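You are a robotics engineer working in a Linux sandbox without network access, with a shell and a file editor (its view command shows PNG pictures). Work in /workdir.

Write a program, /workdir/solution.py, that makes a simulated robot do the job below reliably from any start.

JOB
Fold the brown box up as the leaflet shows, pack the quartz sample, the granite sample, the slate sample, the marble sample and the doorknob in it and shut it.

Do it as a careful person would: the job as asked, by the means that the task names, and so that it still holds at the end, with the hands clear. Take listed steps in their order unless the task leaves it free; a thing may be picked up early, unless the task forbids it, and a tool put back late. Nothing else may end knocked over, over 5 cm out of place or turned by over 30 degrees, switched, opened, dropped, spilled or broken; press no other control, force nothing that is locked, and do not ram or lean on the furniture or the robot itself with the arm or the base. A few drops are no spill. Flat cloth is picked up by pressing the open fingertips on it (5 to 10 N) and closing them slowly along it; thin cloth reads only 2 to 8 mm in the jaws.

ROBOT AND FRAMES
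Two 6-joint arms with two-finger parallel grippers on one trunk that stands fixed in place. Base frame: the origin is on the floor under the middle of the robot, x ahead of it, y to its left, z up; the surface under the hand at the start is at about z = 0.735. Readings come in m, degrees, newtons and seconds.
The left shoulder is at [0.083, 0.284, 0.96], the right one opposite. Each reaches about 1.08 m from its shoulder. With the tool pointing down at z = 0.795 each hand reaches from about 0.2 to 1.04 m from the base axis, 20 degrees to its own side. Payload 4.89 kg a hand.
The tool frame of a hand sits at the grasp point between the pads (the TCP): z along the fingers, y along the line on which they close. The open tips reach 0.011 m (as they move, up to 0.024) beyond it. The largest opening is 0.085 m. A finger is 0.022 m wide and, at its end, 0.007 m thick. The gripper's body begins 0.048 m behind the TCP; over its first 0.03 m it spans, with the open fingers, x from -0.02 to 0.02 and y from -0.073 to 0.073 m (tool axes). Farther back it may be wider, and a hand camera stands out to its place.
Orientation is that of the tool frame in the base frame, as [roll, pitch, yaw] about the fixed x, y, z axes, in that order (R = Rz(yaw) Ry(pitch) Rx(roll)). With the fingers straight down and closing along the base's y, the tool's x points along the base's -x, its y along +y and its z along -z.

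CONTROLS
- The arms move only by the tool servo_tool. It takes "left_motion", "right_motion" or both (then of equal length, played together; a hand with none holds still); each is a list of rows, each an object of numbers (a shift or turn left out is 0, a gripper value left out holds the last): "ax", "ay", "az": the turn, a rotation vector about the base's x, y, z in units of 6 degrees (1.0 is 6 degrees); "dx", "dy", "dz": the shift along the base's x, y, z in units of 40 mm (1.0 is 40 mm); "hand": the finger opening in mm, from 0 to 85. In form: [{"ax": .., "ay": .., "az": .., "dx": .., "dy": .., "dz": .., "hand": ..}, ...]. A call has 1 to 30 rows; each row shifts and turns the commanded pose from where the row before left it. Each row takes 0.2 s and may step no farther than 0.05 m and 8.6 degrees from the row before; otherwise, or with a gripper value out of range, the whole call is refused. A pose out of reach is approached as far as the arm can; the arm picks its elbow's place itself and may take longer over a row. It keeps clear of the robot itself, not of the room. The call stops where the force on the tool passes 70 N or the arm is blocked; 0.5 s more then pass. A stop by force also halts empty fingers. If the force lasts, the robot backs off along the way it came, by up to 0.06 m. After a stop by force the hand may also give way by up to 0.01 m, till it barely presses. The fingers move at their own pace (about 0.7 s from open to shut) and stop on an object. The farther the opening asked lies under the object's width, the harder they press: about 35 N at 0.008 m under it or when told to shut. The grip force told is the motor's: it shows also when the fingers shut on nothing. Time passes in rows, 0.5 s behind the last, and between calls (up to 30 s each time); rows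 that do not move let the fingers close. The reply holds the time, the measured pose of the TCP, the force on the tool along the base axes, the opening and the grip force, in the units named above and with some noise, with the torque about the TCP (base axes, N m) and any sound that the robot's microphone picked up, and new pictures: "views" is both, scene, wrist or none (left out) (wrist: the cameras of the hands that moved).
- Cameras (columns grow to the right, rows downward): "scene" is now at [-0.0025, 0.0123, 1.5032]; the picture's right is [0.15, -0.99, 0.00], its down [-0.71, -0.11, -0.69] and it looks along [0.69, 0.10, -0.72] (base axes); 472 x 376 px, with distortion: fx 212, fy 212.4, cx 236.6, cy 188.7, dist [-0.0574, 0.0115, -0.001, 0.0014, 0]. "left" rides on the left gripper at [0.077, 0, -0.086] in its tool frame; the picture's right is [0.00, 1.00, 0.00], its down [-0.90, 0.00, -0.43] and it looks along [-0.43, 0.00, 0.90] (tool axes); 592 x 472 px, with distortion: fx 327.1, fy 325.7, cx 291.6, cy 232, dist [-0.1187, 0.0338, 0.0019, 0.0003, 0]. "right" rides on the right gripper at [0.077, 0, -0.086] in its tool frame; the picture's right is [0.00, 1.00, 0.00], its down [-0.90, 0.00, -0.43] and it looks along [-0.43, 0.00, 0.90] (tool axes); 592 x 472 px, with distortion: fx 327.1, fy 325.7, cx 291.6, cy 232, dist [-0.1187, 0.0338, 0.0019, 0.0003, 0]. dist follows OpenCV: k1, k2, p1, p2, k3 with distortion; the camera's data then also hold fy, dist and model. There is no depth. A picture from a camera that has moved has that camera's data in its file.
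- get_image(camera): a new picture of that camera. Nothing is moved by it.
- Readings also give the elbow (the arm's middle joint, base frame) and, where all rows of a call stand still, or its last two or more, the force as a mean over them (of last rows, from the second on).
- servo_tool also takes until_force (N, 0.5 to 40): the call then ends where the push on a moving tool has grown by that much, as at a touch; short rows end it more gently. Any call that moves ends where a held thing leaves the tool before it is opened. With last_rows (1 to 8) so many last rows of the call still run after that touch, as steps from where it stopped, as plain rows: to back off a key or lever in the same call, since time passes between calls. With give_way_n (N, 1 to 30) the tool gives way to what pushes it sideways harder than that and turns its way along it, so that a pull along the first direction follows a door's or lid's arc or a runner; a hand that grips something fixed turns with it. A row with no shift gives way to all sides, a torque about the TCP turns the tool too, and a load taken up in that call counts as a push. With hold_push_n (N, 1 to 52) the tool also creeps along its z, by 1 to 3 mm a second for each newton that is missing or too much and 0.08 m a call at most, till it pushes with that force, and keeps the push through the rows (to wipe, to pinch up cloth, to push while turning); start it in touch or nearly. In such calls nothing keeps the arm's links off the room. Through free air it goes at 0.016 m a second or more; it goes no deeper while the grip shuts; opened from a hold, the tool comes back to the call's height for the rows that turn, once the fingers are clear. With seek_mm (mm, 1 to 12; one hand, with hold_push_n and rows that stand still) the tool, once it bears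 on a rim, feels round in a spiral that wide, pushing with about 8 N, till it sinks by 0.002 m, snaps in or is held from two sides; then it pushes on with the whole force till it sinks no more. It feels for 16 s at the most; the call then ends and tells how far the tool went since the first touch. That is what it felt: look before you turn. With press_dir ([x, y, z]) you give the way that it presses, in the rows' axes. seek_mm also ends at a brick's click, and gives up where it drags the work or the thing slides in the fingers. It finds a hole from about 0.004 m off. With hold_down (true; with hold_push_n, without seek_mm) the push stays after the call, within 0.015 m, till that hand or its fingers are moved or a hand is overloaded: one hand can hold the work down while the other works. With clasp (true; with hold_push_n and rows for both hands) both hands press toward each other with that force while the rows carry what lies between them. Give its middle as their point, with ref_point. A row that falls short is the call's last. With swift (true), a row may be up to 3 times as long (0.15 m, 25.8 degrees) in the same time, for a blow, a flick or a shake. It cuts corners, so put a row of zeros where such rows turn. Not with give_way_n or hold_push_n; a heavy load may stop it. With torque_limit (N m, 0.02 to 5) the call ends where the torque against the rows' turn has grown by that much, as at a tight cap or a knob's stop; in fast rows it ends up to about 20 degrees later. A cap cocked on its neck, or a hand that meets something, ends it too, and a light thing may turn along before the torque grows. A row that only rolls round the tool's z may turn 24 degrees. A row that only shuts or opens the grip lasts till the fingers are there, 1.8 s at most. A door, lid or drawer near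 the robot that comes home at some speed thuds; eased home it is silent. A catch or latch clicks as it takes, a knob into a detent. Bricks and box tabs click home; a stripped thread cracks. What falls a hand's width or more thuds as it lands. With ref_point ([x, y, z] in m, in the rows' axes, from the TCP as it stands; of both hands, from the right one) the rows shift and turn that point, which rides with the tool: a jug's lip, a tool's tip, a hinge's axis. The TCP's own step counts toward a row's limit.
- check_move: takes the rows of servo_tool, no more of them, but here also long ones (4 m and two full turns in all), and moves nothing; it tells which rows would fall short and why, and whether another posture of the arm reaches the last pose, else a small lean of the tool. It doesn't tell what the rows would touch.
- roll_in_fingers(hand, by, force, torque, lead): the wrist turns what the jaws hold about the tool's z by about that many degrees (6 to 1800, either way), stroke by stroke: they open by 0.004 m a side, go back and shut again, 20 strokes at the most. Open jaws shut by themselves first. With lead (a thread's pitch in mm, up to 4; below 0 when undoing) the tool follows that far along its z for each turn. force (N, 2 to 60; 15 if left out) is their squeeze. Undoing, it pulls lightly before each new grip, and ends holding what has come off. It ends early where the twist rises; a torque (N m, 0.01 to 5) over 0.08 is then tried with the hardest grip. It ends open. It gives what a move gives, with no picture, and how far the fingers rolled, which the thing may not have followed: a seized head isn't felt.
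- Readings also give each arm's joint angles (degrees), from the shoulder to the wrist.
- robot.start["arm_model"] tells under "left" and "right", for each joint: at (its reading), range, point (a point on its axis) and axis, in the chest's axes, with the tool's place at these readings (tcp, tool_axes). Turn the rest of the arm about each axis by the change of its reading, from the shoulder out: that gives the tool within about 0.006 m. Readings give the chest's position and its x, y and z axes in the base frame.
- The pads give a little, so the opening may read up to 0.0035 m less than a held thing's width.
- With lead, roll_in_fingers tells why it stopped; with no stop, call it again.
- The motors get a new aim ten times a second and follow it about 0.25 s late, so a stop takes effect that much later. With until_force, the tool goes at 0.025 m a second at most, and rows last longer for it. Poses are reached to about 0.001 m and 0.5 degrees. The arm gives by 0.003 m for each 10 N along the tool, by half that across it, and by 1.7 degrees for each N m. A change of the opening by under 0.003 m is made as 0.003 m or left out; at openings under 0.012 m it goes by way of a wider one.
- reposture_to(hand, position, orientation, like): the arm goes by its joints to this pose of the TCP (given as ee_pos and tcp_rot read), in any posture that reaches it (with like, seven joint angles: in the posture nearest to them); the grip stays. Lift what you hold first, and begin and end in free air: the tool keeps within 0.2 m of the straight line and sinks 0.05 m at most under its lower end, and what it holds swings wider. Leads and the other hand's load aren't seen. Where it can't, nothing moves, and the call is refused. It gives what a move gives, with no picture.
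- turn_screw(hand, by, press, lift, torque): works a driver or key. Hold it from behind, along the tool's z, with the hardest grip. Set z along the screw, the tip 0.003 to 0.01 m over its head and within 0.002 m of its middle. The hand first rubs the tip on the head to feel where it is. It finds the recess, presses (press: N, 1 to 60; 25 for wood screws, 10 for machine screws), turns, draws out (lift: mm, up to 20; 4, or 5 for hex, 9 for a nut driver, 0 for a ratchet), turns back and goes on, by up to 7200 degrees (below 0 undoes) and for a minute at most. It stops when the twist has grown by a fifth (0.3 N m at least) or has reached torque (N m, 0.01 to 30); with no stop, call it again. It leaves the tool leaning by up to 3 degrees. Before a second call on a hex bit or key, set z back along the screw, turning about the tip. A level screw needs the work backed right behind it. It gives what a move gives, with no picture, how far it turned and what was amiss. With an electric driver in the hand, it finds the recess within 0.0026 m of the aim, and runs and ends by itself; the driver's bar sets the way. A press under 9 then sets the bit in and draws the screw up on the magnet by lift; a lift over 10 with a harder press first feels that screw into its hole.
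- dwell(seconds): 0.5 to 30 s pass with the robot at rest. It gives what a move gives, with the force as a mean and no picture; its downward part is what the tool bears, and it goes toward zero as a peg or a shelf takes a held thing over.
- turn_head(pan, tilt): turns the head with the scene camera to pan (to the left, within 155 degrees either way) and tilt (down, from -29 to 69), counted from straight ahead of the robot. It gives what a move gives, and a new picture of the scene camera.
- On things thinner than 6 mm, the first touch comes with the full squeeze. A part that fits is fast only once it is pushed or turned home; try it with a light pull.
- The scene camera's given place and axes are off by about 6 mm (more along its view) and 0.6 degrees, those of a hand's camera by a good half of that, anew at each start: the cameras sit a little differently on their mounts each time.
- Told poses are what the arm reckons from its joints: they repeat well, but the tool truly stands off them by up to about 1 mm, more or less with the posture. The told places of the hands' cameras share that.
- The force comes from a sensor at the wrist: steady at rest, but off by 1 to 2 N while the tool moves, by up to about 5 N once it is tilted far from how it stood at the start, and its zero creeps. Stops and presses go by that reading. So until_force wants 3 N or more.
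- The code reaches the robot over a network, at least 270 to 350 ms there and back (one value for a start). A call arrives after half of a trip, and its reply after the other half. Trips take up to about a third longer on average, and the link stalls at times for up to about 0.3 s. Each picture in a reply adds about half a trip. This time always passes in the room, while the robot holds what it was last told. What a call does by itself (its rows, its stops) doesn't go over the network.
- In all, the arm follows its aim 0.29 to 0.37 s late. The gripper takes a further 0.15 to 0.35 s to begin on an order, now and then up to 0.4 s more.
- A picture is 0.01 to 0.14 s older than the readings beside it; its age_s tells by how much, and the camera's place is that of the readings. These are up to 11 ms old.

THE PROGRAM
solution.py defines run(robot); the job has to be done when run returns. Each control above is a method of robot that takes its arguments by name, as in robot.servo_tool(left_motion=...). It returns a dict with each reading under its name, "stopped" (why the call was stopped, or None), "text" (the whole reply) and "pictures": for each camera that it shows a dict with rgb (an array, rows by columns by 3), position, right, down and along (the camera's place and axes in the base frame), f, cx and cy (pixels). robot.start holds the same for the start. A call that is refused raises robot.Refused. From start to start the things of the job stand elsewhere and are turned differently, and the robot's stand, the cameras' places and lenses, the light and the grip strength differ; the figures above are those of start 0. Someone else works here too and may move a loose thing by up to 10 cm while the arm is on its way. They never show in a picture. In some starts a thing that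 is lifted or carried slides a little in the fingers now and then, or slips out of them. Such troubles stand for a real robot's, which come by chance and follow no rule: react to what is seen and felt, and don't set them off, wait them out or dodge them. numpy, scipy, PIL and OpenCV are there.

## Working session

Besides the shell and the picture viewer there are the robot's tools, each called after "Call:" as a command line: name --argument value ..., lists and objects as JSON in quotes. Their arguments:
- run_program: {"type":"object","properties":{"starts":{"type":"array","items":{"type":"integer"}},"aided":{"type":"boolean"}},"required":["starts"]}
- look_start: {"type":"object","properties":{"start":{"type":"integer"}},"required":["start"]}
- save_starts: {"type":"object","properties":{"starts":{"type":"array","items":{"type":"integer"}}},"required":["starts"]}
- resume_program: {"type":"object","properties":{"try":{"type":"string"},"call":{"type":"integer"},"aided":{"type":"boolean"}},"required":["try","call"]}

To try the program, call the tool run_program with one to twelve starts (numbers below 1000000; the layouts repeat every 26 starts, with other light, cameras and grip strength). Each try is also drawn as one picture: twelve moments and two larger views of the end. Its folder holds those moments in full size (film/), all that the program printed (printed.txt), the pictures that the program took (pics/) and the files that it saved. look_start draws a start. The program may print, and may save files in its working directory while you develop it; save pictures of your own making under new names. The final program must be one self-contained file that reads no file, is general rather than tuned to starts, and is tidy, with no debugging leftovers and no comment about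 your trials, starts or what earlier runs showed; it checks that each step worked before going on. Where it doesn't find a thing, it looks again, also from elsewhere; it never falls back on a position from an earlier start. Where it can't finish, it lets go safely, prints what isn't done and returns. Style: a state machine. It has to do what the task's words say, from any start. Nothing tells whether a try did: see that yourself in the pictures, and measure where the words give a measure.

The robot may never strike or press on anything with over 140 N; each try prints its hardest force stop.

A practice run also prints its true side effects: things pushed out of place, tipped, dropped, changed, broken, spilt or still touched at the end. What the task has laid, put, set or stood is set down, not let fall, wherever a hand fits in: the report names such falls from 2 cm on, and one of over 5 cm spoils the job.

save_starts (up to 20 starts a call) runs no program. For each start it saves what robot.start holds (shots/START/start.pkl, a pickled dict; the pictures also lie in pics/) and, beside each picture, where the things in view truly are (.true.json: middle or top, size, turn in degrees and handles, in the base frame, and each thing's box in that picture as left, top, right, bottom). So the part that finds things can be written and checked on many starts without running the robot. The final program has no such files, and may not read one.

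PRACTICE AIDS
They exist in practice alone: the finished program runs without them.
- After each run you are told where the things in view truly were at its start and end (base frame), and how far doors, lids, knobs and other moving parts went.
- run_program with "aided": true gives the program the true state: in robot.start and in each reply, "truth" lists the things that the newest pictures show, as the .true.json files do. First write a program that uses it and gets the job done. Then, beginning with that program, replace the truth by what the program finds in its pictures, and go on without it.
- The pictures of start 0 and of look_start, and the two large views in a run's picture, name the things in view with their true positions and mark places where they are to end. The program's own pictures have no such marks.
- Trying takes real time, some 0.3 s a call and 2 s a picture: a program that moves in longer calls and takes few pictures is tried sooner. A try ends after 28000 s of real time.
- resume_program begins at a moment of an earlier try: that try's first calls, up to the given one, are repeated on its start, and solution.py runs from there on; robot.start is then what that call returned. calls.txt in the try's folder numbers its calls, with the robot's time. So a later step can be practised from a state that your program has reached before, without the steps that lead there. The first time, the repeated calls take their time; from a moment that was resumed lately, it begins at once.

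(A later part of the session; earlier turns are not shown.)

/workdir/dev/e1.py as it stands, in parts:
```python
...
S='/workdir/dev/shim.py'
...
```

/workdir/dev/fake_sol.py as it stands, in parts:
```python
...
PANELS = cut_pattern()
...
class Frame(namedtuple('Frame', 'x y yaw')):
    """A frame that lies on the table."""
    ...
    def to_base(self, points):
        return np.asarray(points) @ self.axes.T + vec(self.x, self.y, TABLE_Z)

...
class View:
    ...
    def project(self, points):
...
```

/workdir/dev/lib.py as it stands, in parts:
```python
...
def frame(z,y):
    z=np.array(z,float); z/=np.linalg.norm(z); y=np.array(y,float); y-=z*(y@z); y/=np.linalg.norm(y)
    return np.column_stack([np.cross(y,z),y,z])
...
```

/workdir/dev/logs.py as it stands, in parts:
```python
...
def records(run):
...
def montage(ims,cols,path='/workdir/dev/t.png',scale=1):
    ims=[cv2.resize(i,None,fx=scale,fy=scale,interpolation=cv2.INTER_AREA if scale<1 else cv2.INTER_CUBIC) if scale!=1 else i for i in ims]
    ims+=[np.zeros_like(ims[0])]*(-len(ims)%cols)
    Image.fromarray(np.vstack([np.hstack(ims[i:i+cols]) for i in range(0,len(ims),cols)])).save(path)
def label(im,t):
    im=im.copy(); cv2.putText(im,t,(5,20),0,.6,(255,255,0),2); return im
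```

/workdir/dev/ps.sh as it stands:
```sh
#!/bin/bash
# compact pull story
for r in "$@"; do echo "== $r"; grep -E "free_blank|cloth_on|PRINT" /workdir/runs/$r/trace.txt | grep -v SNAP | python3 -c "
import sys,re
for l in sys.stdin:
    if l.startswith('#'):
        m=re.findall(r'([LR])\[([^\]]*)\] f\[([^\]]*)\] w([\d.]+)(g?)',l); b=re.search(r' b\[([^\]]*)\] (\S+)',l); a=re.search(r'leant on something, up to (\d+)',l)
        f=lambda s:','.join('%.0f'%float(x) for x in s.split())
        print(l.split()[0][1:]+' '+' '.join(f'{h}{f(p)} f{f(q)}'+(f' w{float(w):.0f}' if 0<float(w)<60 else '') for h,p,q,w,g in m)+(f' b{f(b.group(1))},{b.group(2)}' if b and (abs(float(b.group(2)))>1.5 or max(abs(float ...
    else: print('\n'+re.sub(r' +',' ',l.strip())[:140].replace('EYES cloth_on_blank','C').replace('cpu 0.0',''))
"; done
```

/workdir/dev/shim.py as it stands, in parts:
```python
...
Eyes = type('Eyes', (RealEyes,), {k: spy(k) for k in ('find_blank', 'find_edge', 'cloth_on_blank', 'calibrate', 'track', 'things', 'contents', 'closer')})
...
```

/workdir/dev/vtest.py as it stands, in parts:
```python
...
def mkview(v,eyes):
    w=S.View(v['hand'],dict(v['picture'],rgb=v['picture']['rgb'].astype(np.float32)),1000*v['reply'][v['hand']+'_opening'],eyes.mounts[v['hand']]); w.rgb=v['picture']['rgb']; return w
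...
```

```bash
cd /workdir; grep -n "def cloth_on_blank" -A60 dev/src/c_vision.py; cat dev/shim.py; cat dev/build.py
```

```text
502:    def cloth_on_blank(self, view):
503-        """Where blue cloth reaches onto the flat box's far edge: at the lid's end (1) and at the tray's (-1)."""
504-        points = grid(np.arange(30, 200, 2), np.arange(0, 350, 2), (CARD,)).reshape(85, -1, 3)
505-        u, v = points[..., 0], points[..., 1]
506-        blue = ndimage.binary_opening(view.at(view.clear & (view.warmth < BLUE), self.frame.to_base(points)))
507-        card = ndimage.binary_dilation(self.box.panel_at(points) >= 0)
508-        depth = 2 * (ndimage.distance_transform_edt(card) - ndimage.distance_transform_edt(~card))
509-        snags = []
510-        for end in (1, -1):
511-            touching = blue & (depth > -5) & (end * (v - 135) > 0)
512-            if touching.sum() > 5:
513-                deepest = depth[touching].max()
514-                tip = points[touching & (depth > deepest - 3)].mean(axis=0)
515-                across = v[blue & (np.abs(u - tip[0] - 28) < 3) & (np.abs(v - tip[1]) < 75)]
516-                border = end * np.max(end * across, initial=end * tip[1])
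517-                snags.append(Snag(end, deepest, tip, vec(tip[0] + 36, border - end * 25, 0)))
518-        return snags
519-
520-    def solids(self, view, spots, least_fit, scatter=np.inf):
521-        """All samples and knobs that lie about any of these spots. Within scatter of a fall they may lie anyhow."""
522-        found = [thing for thing in fit_solids(view, UPRIGHT, spots) if thing.fit > least_fit]
523-        spots = spots[[any(np.hypot(*(spot - fall)) < scatter for fall in self.falls) for spot in spots]]
524-        for solids, doubt in ((TOPPLED, 0.03), (LEANING, 0.06)):
525-            plain = [thing for thing in found if thing.fit > 0.25]
526-            spots = spots[[all(apart(thing, spot) > 20 for thing in plain) for spot in spots]]
527-            found += [thing._replace(fit=thing.fit - doubt) for thing in fit_solids(view, solids, spots)
528-                      if thing.fit - doubt > SURE_FIT]
529-        return distinct(found)
530-
531-    def things(self, view):
532-        """The samples and knobs that the view shows outside the box."""
533-        spots = grid(self.edge + np.arange(6, 350, 12), view.position[1] + around(250, 12))
534-        outside = np.abs(self.frame.from_base(np.c_[spots, np.zeros(len(spots))])[:, :2]).max(axis=1) > 72
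535-        return self.solids(view, spots[outside], LIKELY_FIT, scatter=90)
536-
537-    def contents(self, view):
538-        return self.solids(view, self.frame.to_base(grid(around(60, 12), around(60, 12), (0,)))[:, :2], SURE_FIT)
539-
540-    def closer(self, view, thing):
541-        """The thing as a close view shows it, or None if it is no longer there."""
542-        found = self.solids(view, thing.frame[:2] + grid(around(20, 10), around(20, 10)), LEAST_FIT)
543-        return next((near for near in found if near.solid.kind == thing.solid.kind and apart(near, thing.frame) < 25),
544-                    None)


# ================= DEV SHIM (never in the final program) =================
import pickle, io, copy, time
from PIL import Image
TRUE_NAME = {'near side': 'left side', 'far side': 'right side', 'near front ear': 'left front ear', 'far front ear': 'right front ear',
             'near back ear': 'left back ear', 'far back ear': 'right back ear', 'near wing': 'left lid wing', 'far wing': 'right lid wing',
             'flap': 'lid flap', **{k: k for k in ('front wall', 'wall top', 'inner wall', 'back wall', 'lid')}}
SHORT = dict(zip(TRUE_NAME, 'ns fs nfe ffe nbe fbe nw fw fl F T I B lid'.split()))
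PIVOT = {'back wall': (0, 81.6), 'front wall': (0, -81.6), 'near side': (-76.5, 0), 'far side': (76.5, 0), 'lid': (0, 129.7), 'flap': (0, 282.8),
         'near wing': (-72, 206.4), 'far wing': (72, 206.4)}
class D: truth = {}; new = {}; ang = {}; state = ''; n = 0; job = None; trace = None; log = None; last = None
def note(reply):
    if 'truth' in reply:
        D.new = {t['name']: t for t in reply['truth']}; D.truth.update(D.new)
        for k, v in TRUE_NAME.items():
            if 'brown box ' + v in D.new: D.ang[k] = D.new['brown box ' + v]['now']
def true_frame(lid_only=False):
    A, B = [], []
    for k, p in PIVOT.items():
        t = D.new.get('brown box ' + TRUE_NAME[k])
        on_lid = k in ('lid', 'flap', 'near wing', 'far wing')
        if t is None or (lid_only and not on_lid and k != 'back wall'): continue
        if not lid_only and on_lid and (abs(D.ang.get('back wall', 0)) > 2 or abs(D.ang.get('lid', 0)) > 2): continue
        A.append(p); B.append(np.array(t['pivot'][:2]) * 1000)
    if not lid_only and 'brown box' in D.new: A.append((0, 0)); B.append(np.array(D.new['brown box']['centre'][:2]) * 1000)
    if len(A) < 2: return None
    A, B = np.array(A, float), np.array(B); a, b = A - A.mean(0), B - B.mean(0)
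    yaw = np.degrees(np.arctan2((a[:, 0] * b[:, 1] - a[:, 1] * b[:, 0]).sum(), (a * b).sum()))
    c = B.mean(0) - turned(Z, yaw)[:2, :2] @ A.mean(0)
    return Frame(c[0], c[1], yaw)
def angs(names=None): return ' '.join(f"{SHORT[k]}={D.new['brown box ' + v]['now']:.0f}" for k, v in TRUE_NAME.items() if 'brown box ' + v in D.new and (k in names if names else abs(D.new['brown box ' + v]['now']) > 3))
def tr(*a):
    if D.trace is None: D.trace = open('trace.txt', 'w')
    print(*a, file=D.trace, flush=True)
def rec(kind, views, **k):
    if FAKE: return
    if D.log is None: D.log = open('log.pkl', 'wb')
    pickle.dump(dict(kind=kind, state=D.state, n=D.n, views=[v.raw for v in views], truth=D.new, all_truth=dict(D.truth), ang=dict(D.ang), **k), D.log); D.log.flush()
_call = Hands.call
def call(self, control, **a):
    r = _call(self, control, **a); D.n += 1; note(r); D.last = r
    extra = [l.replace('the held thing left the tool; the commanded pose is now the measured one','LEFT')[:200] for l in r['text'].split('\n') if l and not l.startswith(('clock', 'left_', 'right_', 'chest', 'head', 'truth', 'pictures', 'left joints', 'right joints'))]
    hs = [h for h in HANDS if h + '_motion' in a]; f = true_frame()
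    with np.printoptions(suppress=True, precision=1):
        tr(f"#{D.n} t{r['clock']:.0f} {D.state} {control[:5]}", *[f"{h[0].upper()}{self.frame.from_base(self.tcp(h)[0] + finger_reach(self.opening(h)) * self.tcp(h)[1][:, 2])} f{self.force(h)} w{self.opening(h):.1f}{'g' * int(self.grips(h))}" for h in hs],
           '|', angs(), '' if f is None else f"b{self.frame.from_base(vec(f.x, f.y, TABLE_Z))[:2]} {f.yaw - self.frame.yaw:.1f}", *extra)
    return r
Hands.call = call
class Cam:
    def __init__(self, robot): self.robot = robot
    def get_image(self, **k):
        r = self.robot.get_image(**k); D.n += 1; note(r); return r
_picture = Hands.picture
def picture(self, hand):
    robot, self.robot, n0 = self.robot, Cam(self.robot), D.n
    try: D.pic = self.robot.get_image(camera=hand)['pictures'][hand] if FAKE else _picture(self, hand)
    finally: self.robot = robot
    tr(f'#{D.n} picture x{D.n - n0} {hand} |', angs())
    return D.pic
Hands.picture = picture
_view = View.__init__
def view_init(self, hand, picture, opening, mount):
    if FAKE: return
    _view(self, hand, picture, opening, mount); r = D.job.hands.reply
    p = dict(picture); b = io.BytesIO(); Image.fromarray(np.rint(p['rgb']).astype(np.uint8)).save(b, 'PNG', compress_level=1); p['rgb'] = b.getvalue()
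    self.raw = dict(hand=hand, picture=p, reply={k: v for k, v in r.items() if k not in ('pictures', 'truth', 'text', 'arm_model')}, truth=D.new)
View.__init__ = view_init
def plain(x):
    if isinstance(x, Thing): return dict(solid=[i for i, s in enumerate(UPRIGHT + TOPPLED + LEANING) if s is x.solid][0], frame=tuple(map(float, x.frame)), floor=x.floor, fit=float(x.fit), look=list(map(float, x.look)))
    if isinstance(x, Snag): return tuple(x)
    if isinstance(x, dict): return {k: plain(v) for k, v in x.items()}
    if isinstance(x, list): return [plain(v) for v in x]
    if isinstance(x, View): return None
    return x
def show(t, name=''):
    c = [(np.hypot(*(1000 * np.array(v['centre'][:2]) - t.frame[:2])), k) for k, v in D.truth.items() if k in THINGS]
    err = f"{min(c)[1][:3]}{np.array(t.frame[:2]) - 1000 * np.array(D.truth[min(c)[1]]['centre'][:2])}" if c else ''
    return f"{name[:3]}:{np.array(t.frame)} s{plain(t)['solid']} z{t.floor:.0f} f{t.fit:.2f} {err};"
RealEyes = Eyes
def spy(kind):
    def f(self, *a):
        pre = dict(frame=self.frame and tuple(self.frame), angles=dict(self.angles), edge=self.edge, falls=list(self.falls), mounts=copy.deepcopy(self.mounts)); t0 = time.process_time()
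        out = getattr(RealEyes, kind)(self, *a)
        if FAKE: return out
        tf = true_frame(kind == 'track' and a[2] is LID); views = a[0] if kind == 'calibrate' else [a[0]]
        rec(kind, views, pre=pre, args=[tuple(x) if isinstance(x, (dict, tuple)) and not isinstance(x, Thing) else plain(x) for x in a[1:]], frame=self.frame and tuple(self.frame), angles=dict(self.angles), true_frame=tf and tuple(tf), out=plain(out), fit=self.fit)
        with np.printoptions(suppress=True, precision=1):
            if kind == 'things': txt = ' '.join(show(t) for t in out)
            elif kind == 'contents': txt = ' '.join(f"{self.frame.from_base(vec(*t.frame[:2], 0))[:2]} {wrapped(t.frame.yaw - self.frame.yaw, 180):.0f} s{plain(t)['solid']} f{t.fit:.2f};" for t in out)
            elif kind == 'closer': txt = out and show(out)
            elif kind == 'find_edge': txt = f'{out} {self.edge}'
            elif kind == 'cloth_on_blank': txt = f"{[f'{s.end} d{s.depth:.0f} {s.tip[:2]} {s.handle[:2]}' for s in out]} {[v['centre'] for k, v in D.new.items() if 'shirt' in k]}"
            else:
                tru = lambda k: f"{D.new['brown box ' + TRUE_NAME[k]]['now']:.0f}" if 'brown box ' + TRUE_NAME[k] in D.new else '?'
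                txt = f"{out} f{self.fit:.2f} {self.frame and np.array(self.frame)} err{tf and self.frame and np.array(self.frame) - tf} " + (' '.join(f'{SHORT[k]} {self.angles[k]:.0f}/{tru(k)}' for k in a[1]) if kind == 'track' else '')
            tr('   EYES', kind, txt, f'cpu {time.process_time() - t0:.1f}')
        return out
    return f
Eyes = type('Eyes', (RealEyes,), {k: spy(k) for k in ('find_blank', 'find_edge', 'cloth_on_blank', 'calibrate', 'track', 'things', 'contents', 'closer')})
class Stop(BaseException): pass
_print = print
def print(*a, **k):
    _print(*a, **k)
    if 'file' not in k and not FAKE: tr('PRINT', *a)
def wrap(name):
    f = getattr(Job, name)
    def g(self):
        D.state = name
        if name == STOP_AT: raise Stop
        if not FAKE:
            e = self.eyes
            tr(f'== {name} n={D.n} SNAP', repr(dict(state=name, holder=self.holder, edge=e.edge and float(e.edge), goal_y=self.goal_y and float(self.goal_y), depths={k: float(v) for k, v in self.snag_depths.items()}, frame=tuple(map(float, self.hands.frame)),
               angles={k: round(float(v), 1) for k, v in e.angles.items()}, things=plain(self.things), bent_to={k: float(v) for k, v in self.bent_to.items()}, visits=dict(self.visits), clicks=self.hands.clicks,
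               told={k: float(v) for k, v in self.hands.told_opening.items()}, mounts={k: list(map(float, v)) for k, v in e.mounts.items()})))
        nxt = f(self)
        if VERBOSE: print(f"#{D.n} {name}->{nxt} t{self.hands.reply['clock']:.0f}", angs())
        return nxt
    setattr(Job, name, g)
for _n in Job.STEPS: wrap(_n)
USUAL = dict(pack=6, place_blank=2, fold_front_ears=2, fold_back_ears=2, fold_wings=2)
def run(robot):
    note(robot.start)
    job = D.job = Job(robot)
    if SNAP:
        job.state = SNAP['state']; D.n = SNAP.get('n', 0); job.holder = SNAP['holder']; job.eyes.edge = SNAP['edge']; job.goal_y = SNAP['goal_y']; job.snag_depths = SNAP.get('depths', {}); job.hands.frame = job.eyes.frame = Frame(*SNAP['frame']); job.eyes.angles.update(SNAP['angles'])
        job.things = {k: Thing(UPRIGHT[k == 'doorknob'], Frame(*v['frame']), v['floor'], v['fit'], np.array(v['look'])) for k, v in SNAP['things'].items()}; job.bent_to = SNAP['bent_to']; job.visits.update(SNAP['visits']); job.visits[job.state] -= 1
        job.hands.told_opening.update(SNAP['told']); job.hands.clicks = SNAP.get('clicks', 0); job.eyes.mounts = {k: np.array(v) for k, v in SNAP['mounts'].items()}
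    job.STEPS = {k: k for k in Job.STEPS}
    try: job.run()
    except Stop: pass
    print('END', f"t{job.hands.reply['clock']:.0f}", f'n{D.n}', angs(), {k: v for k, v in job.visits.items() if v > USUAL.get(k, 1)})
T0 = time.time()
_call2 = Hands.call
def call2(self, control, **a):
    if time.time() - T0 > WALL * 60 and D.state in ('free_blank', 'place_blank'): tr('WALL'); raise Stop
    return _call2(self, control, **a)
Hands.call = call2
"""build.py [final] [truth=0/1] [stop=state] [verbose=1] [snap=RUN:n] [out=path]"""
import sys,glob,json,re,ast
o=dict(a.split('=',1) if '=' in a else (a,'1') for a in sys.argv[1:])
src=''.join(open(f).read() for f in sorted(glob.glob('/workdir/dev/src/*.py')))
if 'final' not in o:
    snap=None
    if 'snap' in o:
        r,n=o['snap'].split(':')
        for l in open(glob.glob(f'/workdir/runs/{r}*/trace.txt')[0]):
            if l.startswith('==') and f' n={n} ' in l: snap=eval(l.split('SNAP',1)[1]); snap['n']=int(n)
        assert snap
    src+=f"\n\nFAKE={int(o.get('fake',0))}; STOP_AT={o.get('stop')!r}; VERBOSE={int(o.get('verbose',0))}; WALL={int(o.get('wall',999))}; SNAP={snap!r}\n"+open('/workdir/dev/shim.py').read()
    if 'extra' in o: src+='\n'+open(o['extra']).read()
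open(o.get('out','/workdir/solution.py'),'w').write(src)
```

```bash
cd /workdir; ps -o pid,ppid,cmd -u agent; for p in $(pgrep -x sleep); do echo "sleep parent: $(ps -o ppid= -p $p)"; done; grep -l "mem.log" /tmp/bash_jobs.*/*/* 2>/dev/null | head; ls shots/10 shots/10/pics; python3 - <<'E'
from PIL import Image
ims=[Image.open(f'/workdir/shots/{k}/pics/000_left.png') for k in (5,6,10,17,22,24)]
W,H=ims[0].size
m=Image.new('RGB',(3*W,2*H))
for i,im in enumerate(ims): m.paste(im,((i%3)*W,(i//3)*H))
m.save('/workdir/dev/t.png')
E
```

```text
  PID  PPID CMD
  434   433 bash /dev/fd/3
11734     1 bash /dev/fd/3
15702 11734 sleep 5
15707   434 bash /dev/fd/3
15708 15707 bash /dev/fd/3
15710 15708 ps -o pid,ppid,cmd -u agent
sleep parent: 11734
shots/10:
pics
start.pkl

shots/10/pics:
000_left.json
000_left.png
000_left.true.json
000_right.json
000_right.png
000_right.true.json
000_scene.json
000_scene.png
000_scene.true.json
```

View /workdir/dev/t.png

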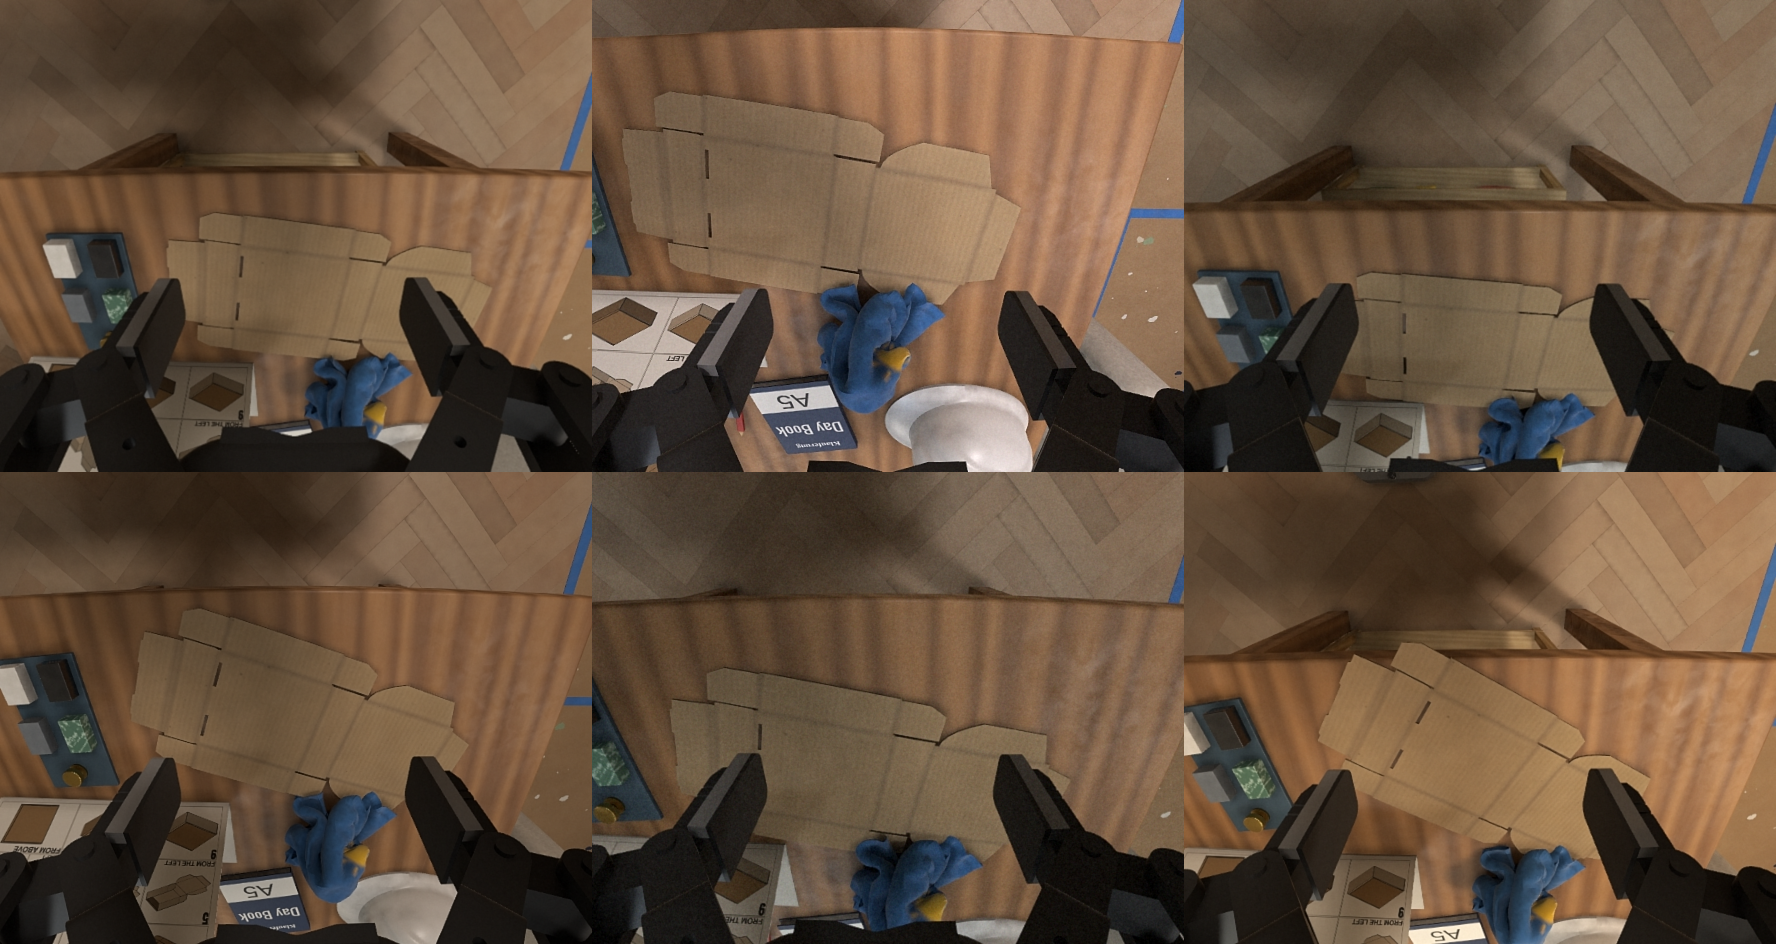

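```bash
cd /workdir; kill 11734; python3 dev/build.py >/dev/null; cat dev/rect.py; cat dev/logs.py; cat > dev/c4.py <<'E'
import sys; sys.path.insert(0,'/workdir/dev')
from rect import *
ims=[]
for spec in sys.argv[1:]:
    run,idx=spec.split(':')
    rs=[r for r in records(run) if r['kind']=='cloth_on_blank']
    for i in map(int,idx.split(',')):
        if i>=len(rs): continue
        r=rs[i]
        e=S.Eyes(); e.mounts=r['pre']['mounts']; v=mkview(r['views'][0],e); e.frame=S.Frame(*r['frame'])
        k=2.6; U,V=np.meshgrid(np.arange(50,200,1/k),np.arange(300,30,-1/k))
        P=v.project(e.frame.to_base(np.c_[U.ravel(),V.ravel(),np.full(U.size,3)])).reshape(*U.shape,2).astype(np.float32)
        im=cv2.remap((255*np.clip(v.rgb/255.*1.3,0,1)**.75).astype(np.uint8),P[...,0],P[...,1],cv2.INTER_CUBIC); px=lambda a,b:(int((a-50)*k),int((300-b)*k))
        for p in S.PANELS.values(): cv2.polylines(im,[np.array([px(*q) for q in p.outline])],True,(255,255,255),1)
        ims.append(label(im,f"{run}:{r['n']}"))
montage(ims,4)
E
python3 dev/c4.py 046_start10:0,1,2,3 046_start22:0,1,2,3
```

```text
"""rectified top views (box frame) of rec('pic') pictures: rect.py RUN [n..]"""
import sys; sys.path.insert(0,'/workdir/dev')
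from vtest import *
def rect(r,u0=20,u1=220,v0=60,v1=340,k=1.8,z=4):
    e=S.Eyes(); v=mkview(r['views'][0],e); F=S.Frame(*r['frame'])
    T=r['views'][0]['truth']
    if 'brown box lid' in T and 'brown box lid flap' in T:
        a,b=[1000*np.array(T[n]['pivot'][:2]) for n in ('brown box lid','brown box lid flap')]
        yaw=np.degrees(np.arctan2(*(b-a)[::-1]))-90; c=a-S.turned(S.Z,yaw)[:2,:2]@[0,129.7]; F=S.Frame(*c,yaw)
    U,V=np.meshgrid(np.arange(u0,u1,1/k),np.arange(v1,v0,-1/k))
    P=v.project(F.to_base(np.c_[U.ravel(),V.ravel(),np.full(U.size,z)])).reshape(*U.shape,2).astype(np.float32)
    im=cv2.remap((255*(v.rgb/255.)**.8).astype(np.uint8),P[...,0],P[...,1],cv2.INTER_CUBIC)
    for n,p in S.PANELS.items():
        cv2.polylines(im,[np.array([((a-u0)*k,(v1-b)*k) for a,b in p.outline]).astype(np.int32)],True,(255,255,255),1)
    return label(im,f"{r['run'][:3]}/{r['run'][9:]}:{r['n']}")
if __name__=='__main__':
    runs=[a for a in sys.argv[1:] if 'start' in a]; ns=[int(a) for a in sys.argv[1:] if 'start' not in a]
    ims=[rect(r) for run in runs for r in records(run) if r['kind']=='pic' and (not ns or r['n'] in ns)]
    montage(ims,4)
import pickle,io,glob,numpy as np,cv2
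from PIL import Image
def records(run):
    f=open(glob.glob(f'/workdir/runs/{run}/log.pkl')[0],'rb'); out=[]
    while True:
        try: r=pickle.load(f)
        except Exception: break
        for v in r['views']:
            v['picture']=dict(v['picture'],rgb=np.array(Image.open(io.BytesIO(v['picture']['rgb']))))
        r['run']=run; out.append(r)
    return out
def montage(ims,cols,path='/workdir/dev/t.png',scale=1):
    ims=[cv2.resize(i,None,fx=scale,fy=scale,interpolation=cv2.INTER_AREA if scale<1 else cv2.INTER_CUBIC) if scale!=1 else i for i in ims]
    ims+=[np.zeros_like(ims[0])]*(-len(ims)%cols)
    Image.fromarray(np.vstack([np.hstack(ims[i:i+cols]) for i in range(0,len(ims),cols)])).save(path)
def label(im,t):
    im=im.copy(); cv2.putText(im,t,(5,20),0,.6,(255,255,0),2); return im
```

View /workdir/dev/t.png

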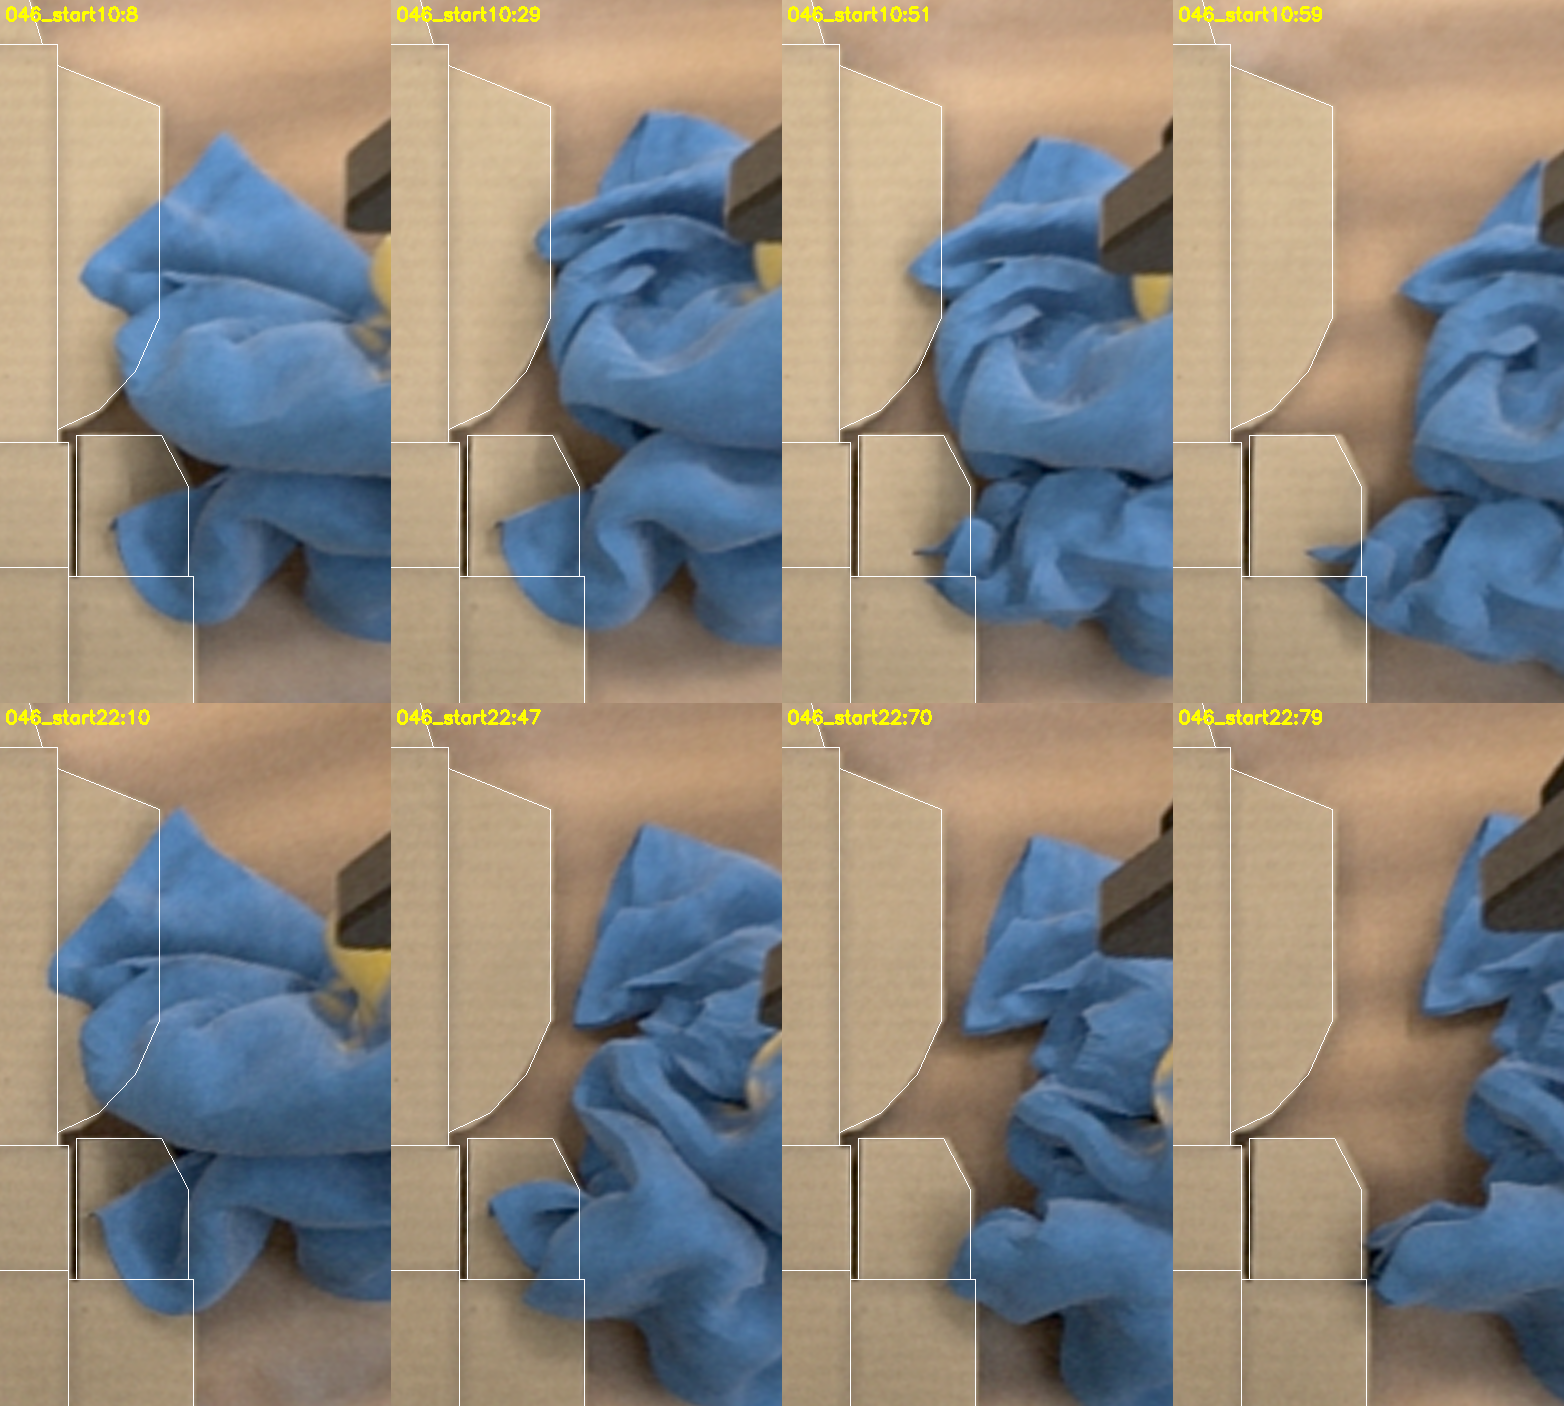

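```bash
cd /workdir; dev/ps.sh 046_start10 046_start22 | cut -c1-900 | head -22; cat dev/clear.py | head -60; python3 dev/c4.py 047_start36:0,1,2,3 047_start48:0,1,2,3
```

```text
== 046_start10

C ['1 d30 [ 85.2 195. ] [121.2 199. ]', '-1 d30 [97.3 94. ] [133.3 87. ]'] [[1.066, 0.355, 0.768]] 
9 L122,199,131 f1,-1,-1; 10 R-41,35,10 f1,-0,0 b6,1,1.0; 11 R-39,36,8 f-10,-12,43 b7,2,1.2; 12 L121,199,101 f1,-1,-0 b8,2,1.2; 13 L122,199,8 f1,-0,2 b8,2,1.1; 14 L122,199,7 f-0,-0,7 b8,2,1.1; 15 L126,197,8 f3,-5,8 w6 b10,5,2.3; 16 L131,201,11 f-1,-3,3 w5 b10,5,2.1; 17 L139,205,10 f-1,-1,1 w5 b10,5,2.3; 18 L147,208,11 f-1,-1,0 w5 b10,5,2.2; 19 L155,211,13 f-0,-1,-1 w5 b10,5,2.2; 20 L163,214,13 f0,-1,-0 w5 b10,5,2.2; 21 L171,217,15 f0,-2,-0 w5 b10,5,2.3; 22 L142,212,19 f2,-1,-1 w5 b10,5,2.2; 23 L140,210,23 f1,-1,-1 b10,5,2.4; 24 L138,212,109 f1,-1,-1 b10,5,2.4; 
C ['1 d6 [109.3 206.7] [145.3 219. ]', '-1 d32 [95.2 92.4] [131.2 85. ]'] [[1.069, 0.377, 0.763]] 
30 L130,84,130 f0,-1,-0; 31 R-39,34,10 f1,-1,-1; 32 R-39,35,8 f-12,-12,42 b5,7,1.8; 33 L131,85,101 f1,-1,-0 b6,7,1.6; 34 L132,84,11 f0,-1,1 b6,7,1.5; 35 L132,85,9 f0,-1,8 b6,8,1.6; 36 L134,88,10 f2,4,8 w6 b6,7,1.1; 37 L140,87,11 f-5,4,4 w7 b6,7,1.0; 38 L147,86,10 f-7,2,2 w6 b7,7,0.6; 39 L155,86,9 f-8,2,-0 w6 b8,6,0.2; 40 L162,85,9 f-10,1,-1 w6 b8,6,-0.0; 41 L171,85,10 f-8,0,-2 w5 b8,6,-0.1; 42 L177,84,10 f-16,-2,-3 w5 b10,5,-1.3 LEAN4; 43 L184,82,11 f-23,-5,-5 w5 b12,4,-2.2 LEAN11; 44 L152,89,16 f5,-7,-3 w5 b10,8,0.7 LEAN15; 45 L149,87,20 f1,-1,-1 b10,8,0.6; 46 L149,83,108 f1,-1,-1 b10,8,0.7; 
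C ['1 d12 [103.4 196.3] [139.4 203. ]', '-1 d15 [112.5 80. ] [148.5 87. ]'] [[1.075, 0.377, 0.762]] 
52 L9,205,7 f-0,-1,1 R10,-105,7 f-0,-0,1 b3,2,2.0; 53 L-23,206,4 f4,-0,10 R-22,-105,6 f5,-1,10 b-27,3,2.2; 54 L3,205,74 f-0,-0,0; 55 R4,-105,72 f0,-1,-1 b0,3,2.1; 
C ['-1 d15 [113.5 74. ] [149.5 81. ]'] [] 
60 L150,82,131 f0,-1,-0; 61 R-40,35,10 f0,-0,-0 b7,2,1.9; 62 R-40,35,8 f-10,-10,43 b11,8,5.0; 63 L149,82,100 f0,-1,-0 b11,9,5.0; 64 L150,82,6 f0,-1,1 b11,9,5.1; 65 L150,82,5 f-1,-0,8 b11,9,5.1; 66 L153,86,5 f1,6,8 w7 b11,8,4.6; 67 L159,84,6 f-3,5,3 w7 b12,8,4.4; 68 L166,84,7 f-5,4,1 w6 b13,7,3.6; 69 L175,81,8 f-2,0,-1 w6 b13,5,1.7; 70 L182,82,10 f-7,1,-2 w6 b13,5,1.6 LEAN9; 71 L189,82,12 f-9,1,-3 w6 b14,4,0.9 LEAN16; 72 L197,81,11 f-10,-0,-3 w6 b16,2,-0.1 LEAN16; 73 L198,80,10 f-2,-2,-1 w6 b19,-1,-2.2 LEAN31; 
PRINT Trouble while trying to free_blank: stopped in row 3 (left hand): the arm was blocked (forearm on the other arm); the commanded pose i
74 L199,80,110 f-2,-1,-4 w6 b38,2,-2.9; 
C ['1 d-2 [114.9 179.4] [150.9 169. ]', '-1 d32 [97.1 66.5] [133.1 67. ]'] [] 
80 L132,66,130 f1,-1,-0; 81 R-40,35,10 f-0,-1,-1; 82 R-38,37,8 f-12,-13,43 b8,3,2.7; 83 L132,67,100 f1,-1,-0 b8,4,2.5; 84 L132,67,14 f1,-1,2 b9,4,2.4; 85 L133,67,12 f1,-0,7 b9,4,2.3; 86 L135,68,11 f-0,2,7 w8 b9,4,1.7; 87 L142,68,12 f-2,0,4 w7 b9,4,1.7; 88 L150,68,12 f-3,0,1 w7 b9,4,1.7; 89 L158,68,12 f-5,1,2 w7 b10,4,1.5; 90 L167,69,20 f-6,1,-2 w7 b10,4,1.5 LEAN33; 91 L176,70,29 f-8,2,-4 w7 b10,3,1.4 LEAN60; 92 L180,71,29 f-2,-0,-2 w6 b10,3,1.2 LEAN76; 
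PRINT Trouble while trying to free_blank: stopped in row 3 (left hand): the arm was blocked (forearm on the other arm); the commanded pose i
93 L182,74,30 f-4,0,-2 w6 b10,3,1.1 LEAN75; 94 L181,76,32 f1,-2,-1 w16 b11,3,0.9 LEAN22; 95 L183,72,109 f1,-2,-1 w16 b11,3,0.8 LEAN13; 
C ['1 d2 [112. 176.] [148. 205.]', '-1 d13 [115.5 74. ] [151.5 61. ]'] [[1.071, 0.369, 0.758]] 
101 L10,206,7 f0,-1,0 R10,-105,7 f-1,-1,2; 102 L-22,206,4 f4,-2,10 R-22,-106,6 f5,-0,10 b-26,0,1.7; 103 L4,206,73 f-0,-1,-0 b1,0,1.7; 104 R3,-105,72 f1,-0,-1 b2,3,2.7; 
C ['-1 d12 [117.5 74. ] [153.5 57. ]'] [] 
109 L153,56,131 f0,-2,-0; 110 R-40,36,11 f0,-1,-0; 111 R-39,36,8 f-12,-12,42 b8,4,3.9; 112 L153,57,101 f0,-1,-0 b8,4,3.9; 113 L154,56,12 f1,-0,2 b8,4,3.9; 114 L154,57,10 f2,-0,7 b8,4,3.7; 115 L156,59,8 f2,2,9 w7 b9,4,3.7; 116 L166,59,19 f-0,1,-2 w7 b9,4,3.7 LEAN39; 117 L174,62,27 f-2,1,-2 w7 b9,4,3.7 LEAN72; 
PRINT Trouble while trying to free_blank: stopped in row 3 (left hand): the arm was blocked (forearm on the other arm); the commanded pose i
118 L177,64,27 f-2,-0,-2 w7 b10,4,3.3 LEAN77; 119 L178,62,30 f0,-1,-1 w17 b10,4,3.3 LEAN20; 120 L179,59,110 f1,-2,-1 w17 b10,4,3.3 LEAN20; 
"""arm-arm clearance from a capsule model"""
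import sys; sys.path.insert(0,'/workdir/dev')
import numpy as np, kin, fake_sol as S
from fake_sol import vec, Pose, leaning, Frame
def caps(h,q):
    t,R,P=kin.fk(h,q); P=P*1000; t=t*1000; z=R[:,2]; W=t-242*z; a=(W-P[4])/np.linalg.norm(W-P[4])
    return dict(fore=(P[2],P[3],38),w1=(P[3],P[4],41),w2=(P[4]-12*a,W+10*a,41),w3=(W-20*z,W+100*z,41),grip=(W+100*z,t-70*z,42),cam=(t+60*R[:,0]-86*z,t+77*R[:,0]-86*z,18),up=(P[1],P[2]+P[1]-P[0],52))
def dist(a,b):
    s=np.linspace(0,1,25)[:,None]; A=a[0]+s*(a[1]-a[0]); B=b[0]+s*(b[1]-b[0])
    return np.linalg.norm(A[:,None]-B,axis=-1).min()-a[2]-b[2]
def solve(h,frame,pose):
    ax=frame.axes@pose.axes; p=frame.to_base(pose.tip)-S.finger_reach(pose.opening)*ax[:,2]
    return kin.ik(h,p/1000,ax)
def gap_q(ql,qr):
    L,R=caps('left',ql),caps('right',qr)
    return min((round(dist(a,b)),i,j) for i,a in L.items() for j,b in R.items())
def gap(frame,l,r):
    (ql,el),(qr,er)=solve('left',frame,l),solve('right',frame,r)
    return gap_q(ql,qr)+(f'elb {ql[2]:.0f} {qr[2]:.0f} err {el:.0f} {er:.0f}',)
if __name__=='__main__':
    r=Pose(vec(-39,35,8),leaning(back=32,yaw=50))
    for name,f,u,v in (('5 no',(765,199,-7.7),166.6,86),('5 8N',(765,199,-7.7),175.6,87),('6 no',(752,175,-10.2),202,111),('10 4N',(867,242,-3.4),177,84),('10 no',(867,242,-3.4),171,85),('22 no',(817,248,-4.3),181,93),('22 14',(758,248,-5.5),174,88),('22 19',(766,250,-8.4),159,68),('24 46',(718,231,-42),194,313),('24 no',(718,231,-42),184,309)):
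        print(name,gap(Frame(*f),Pose(vec(u,v,10),leaning(back=np.interp(u,(130,190),(20,35)),yaw=10)),r))
```

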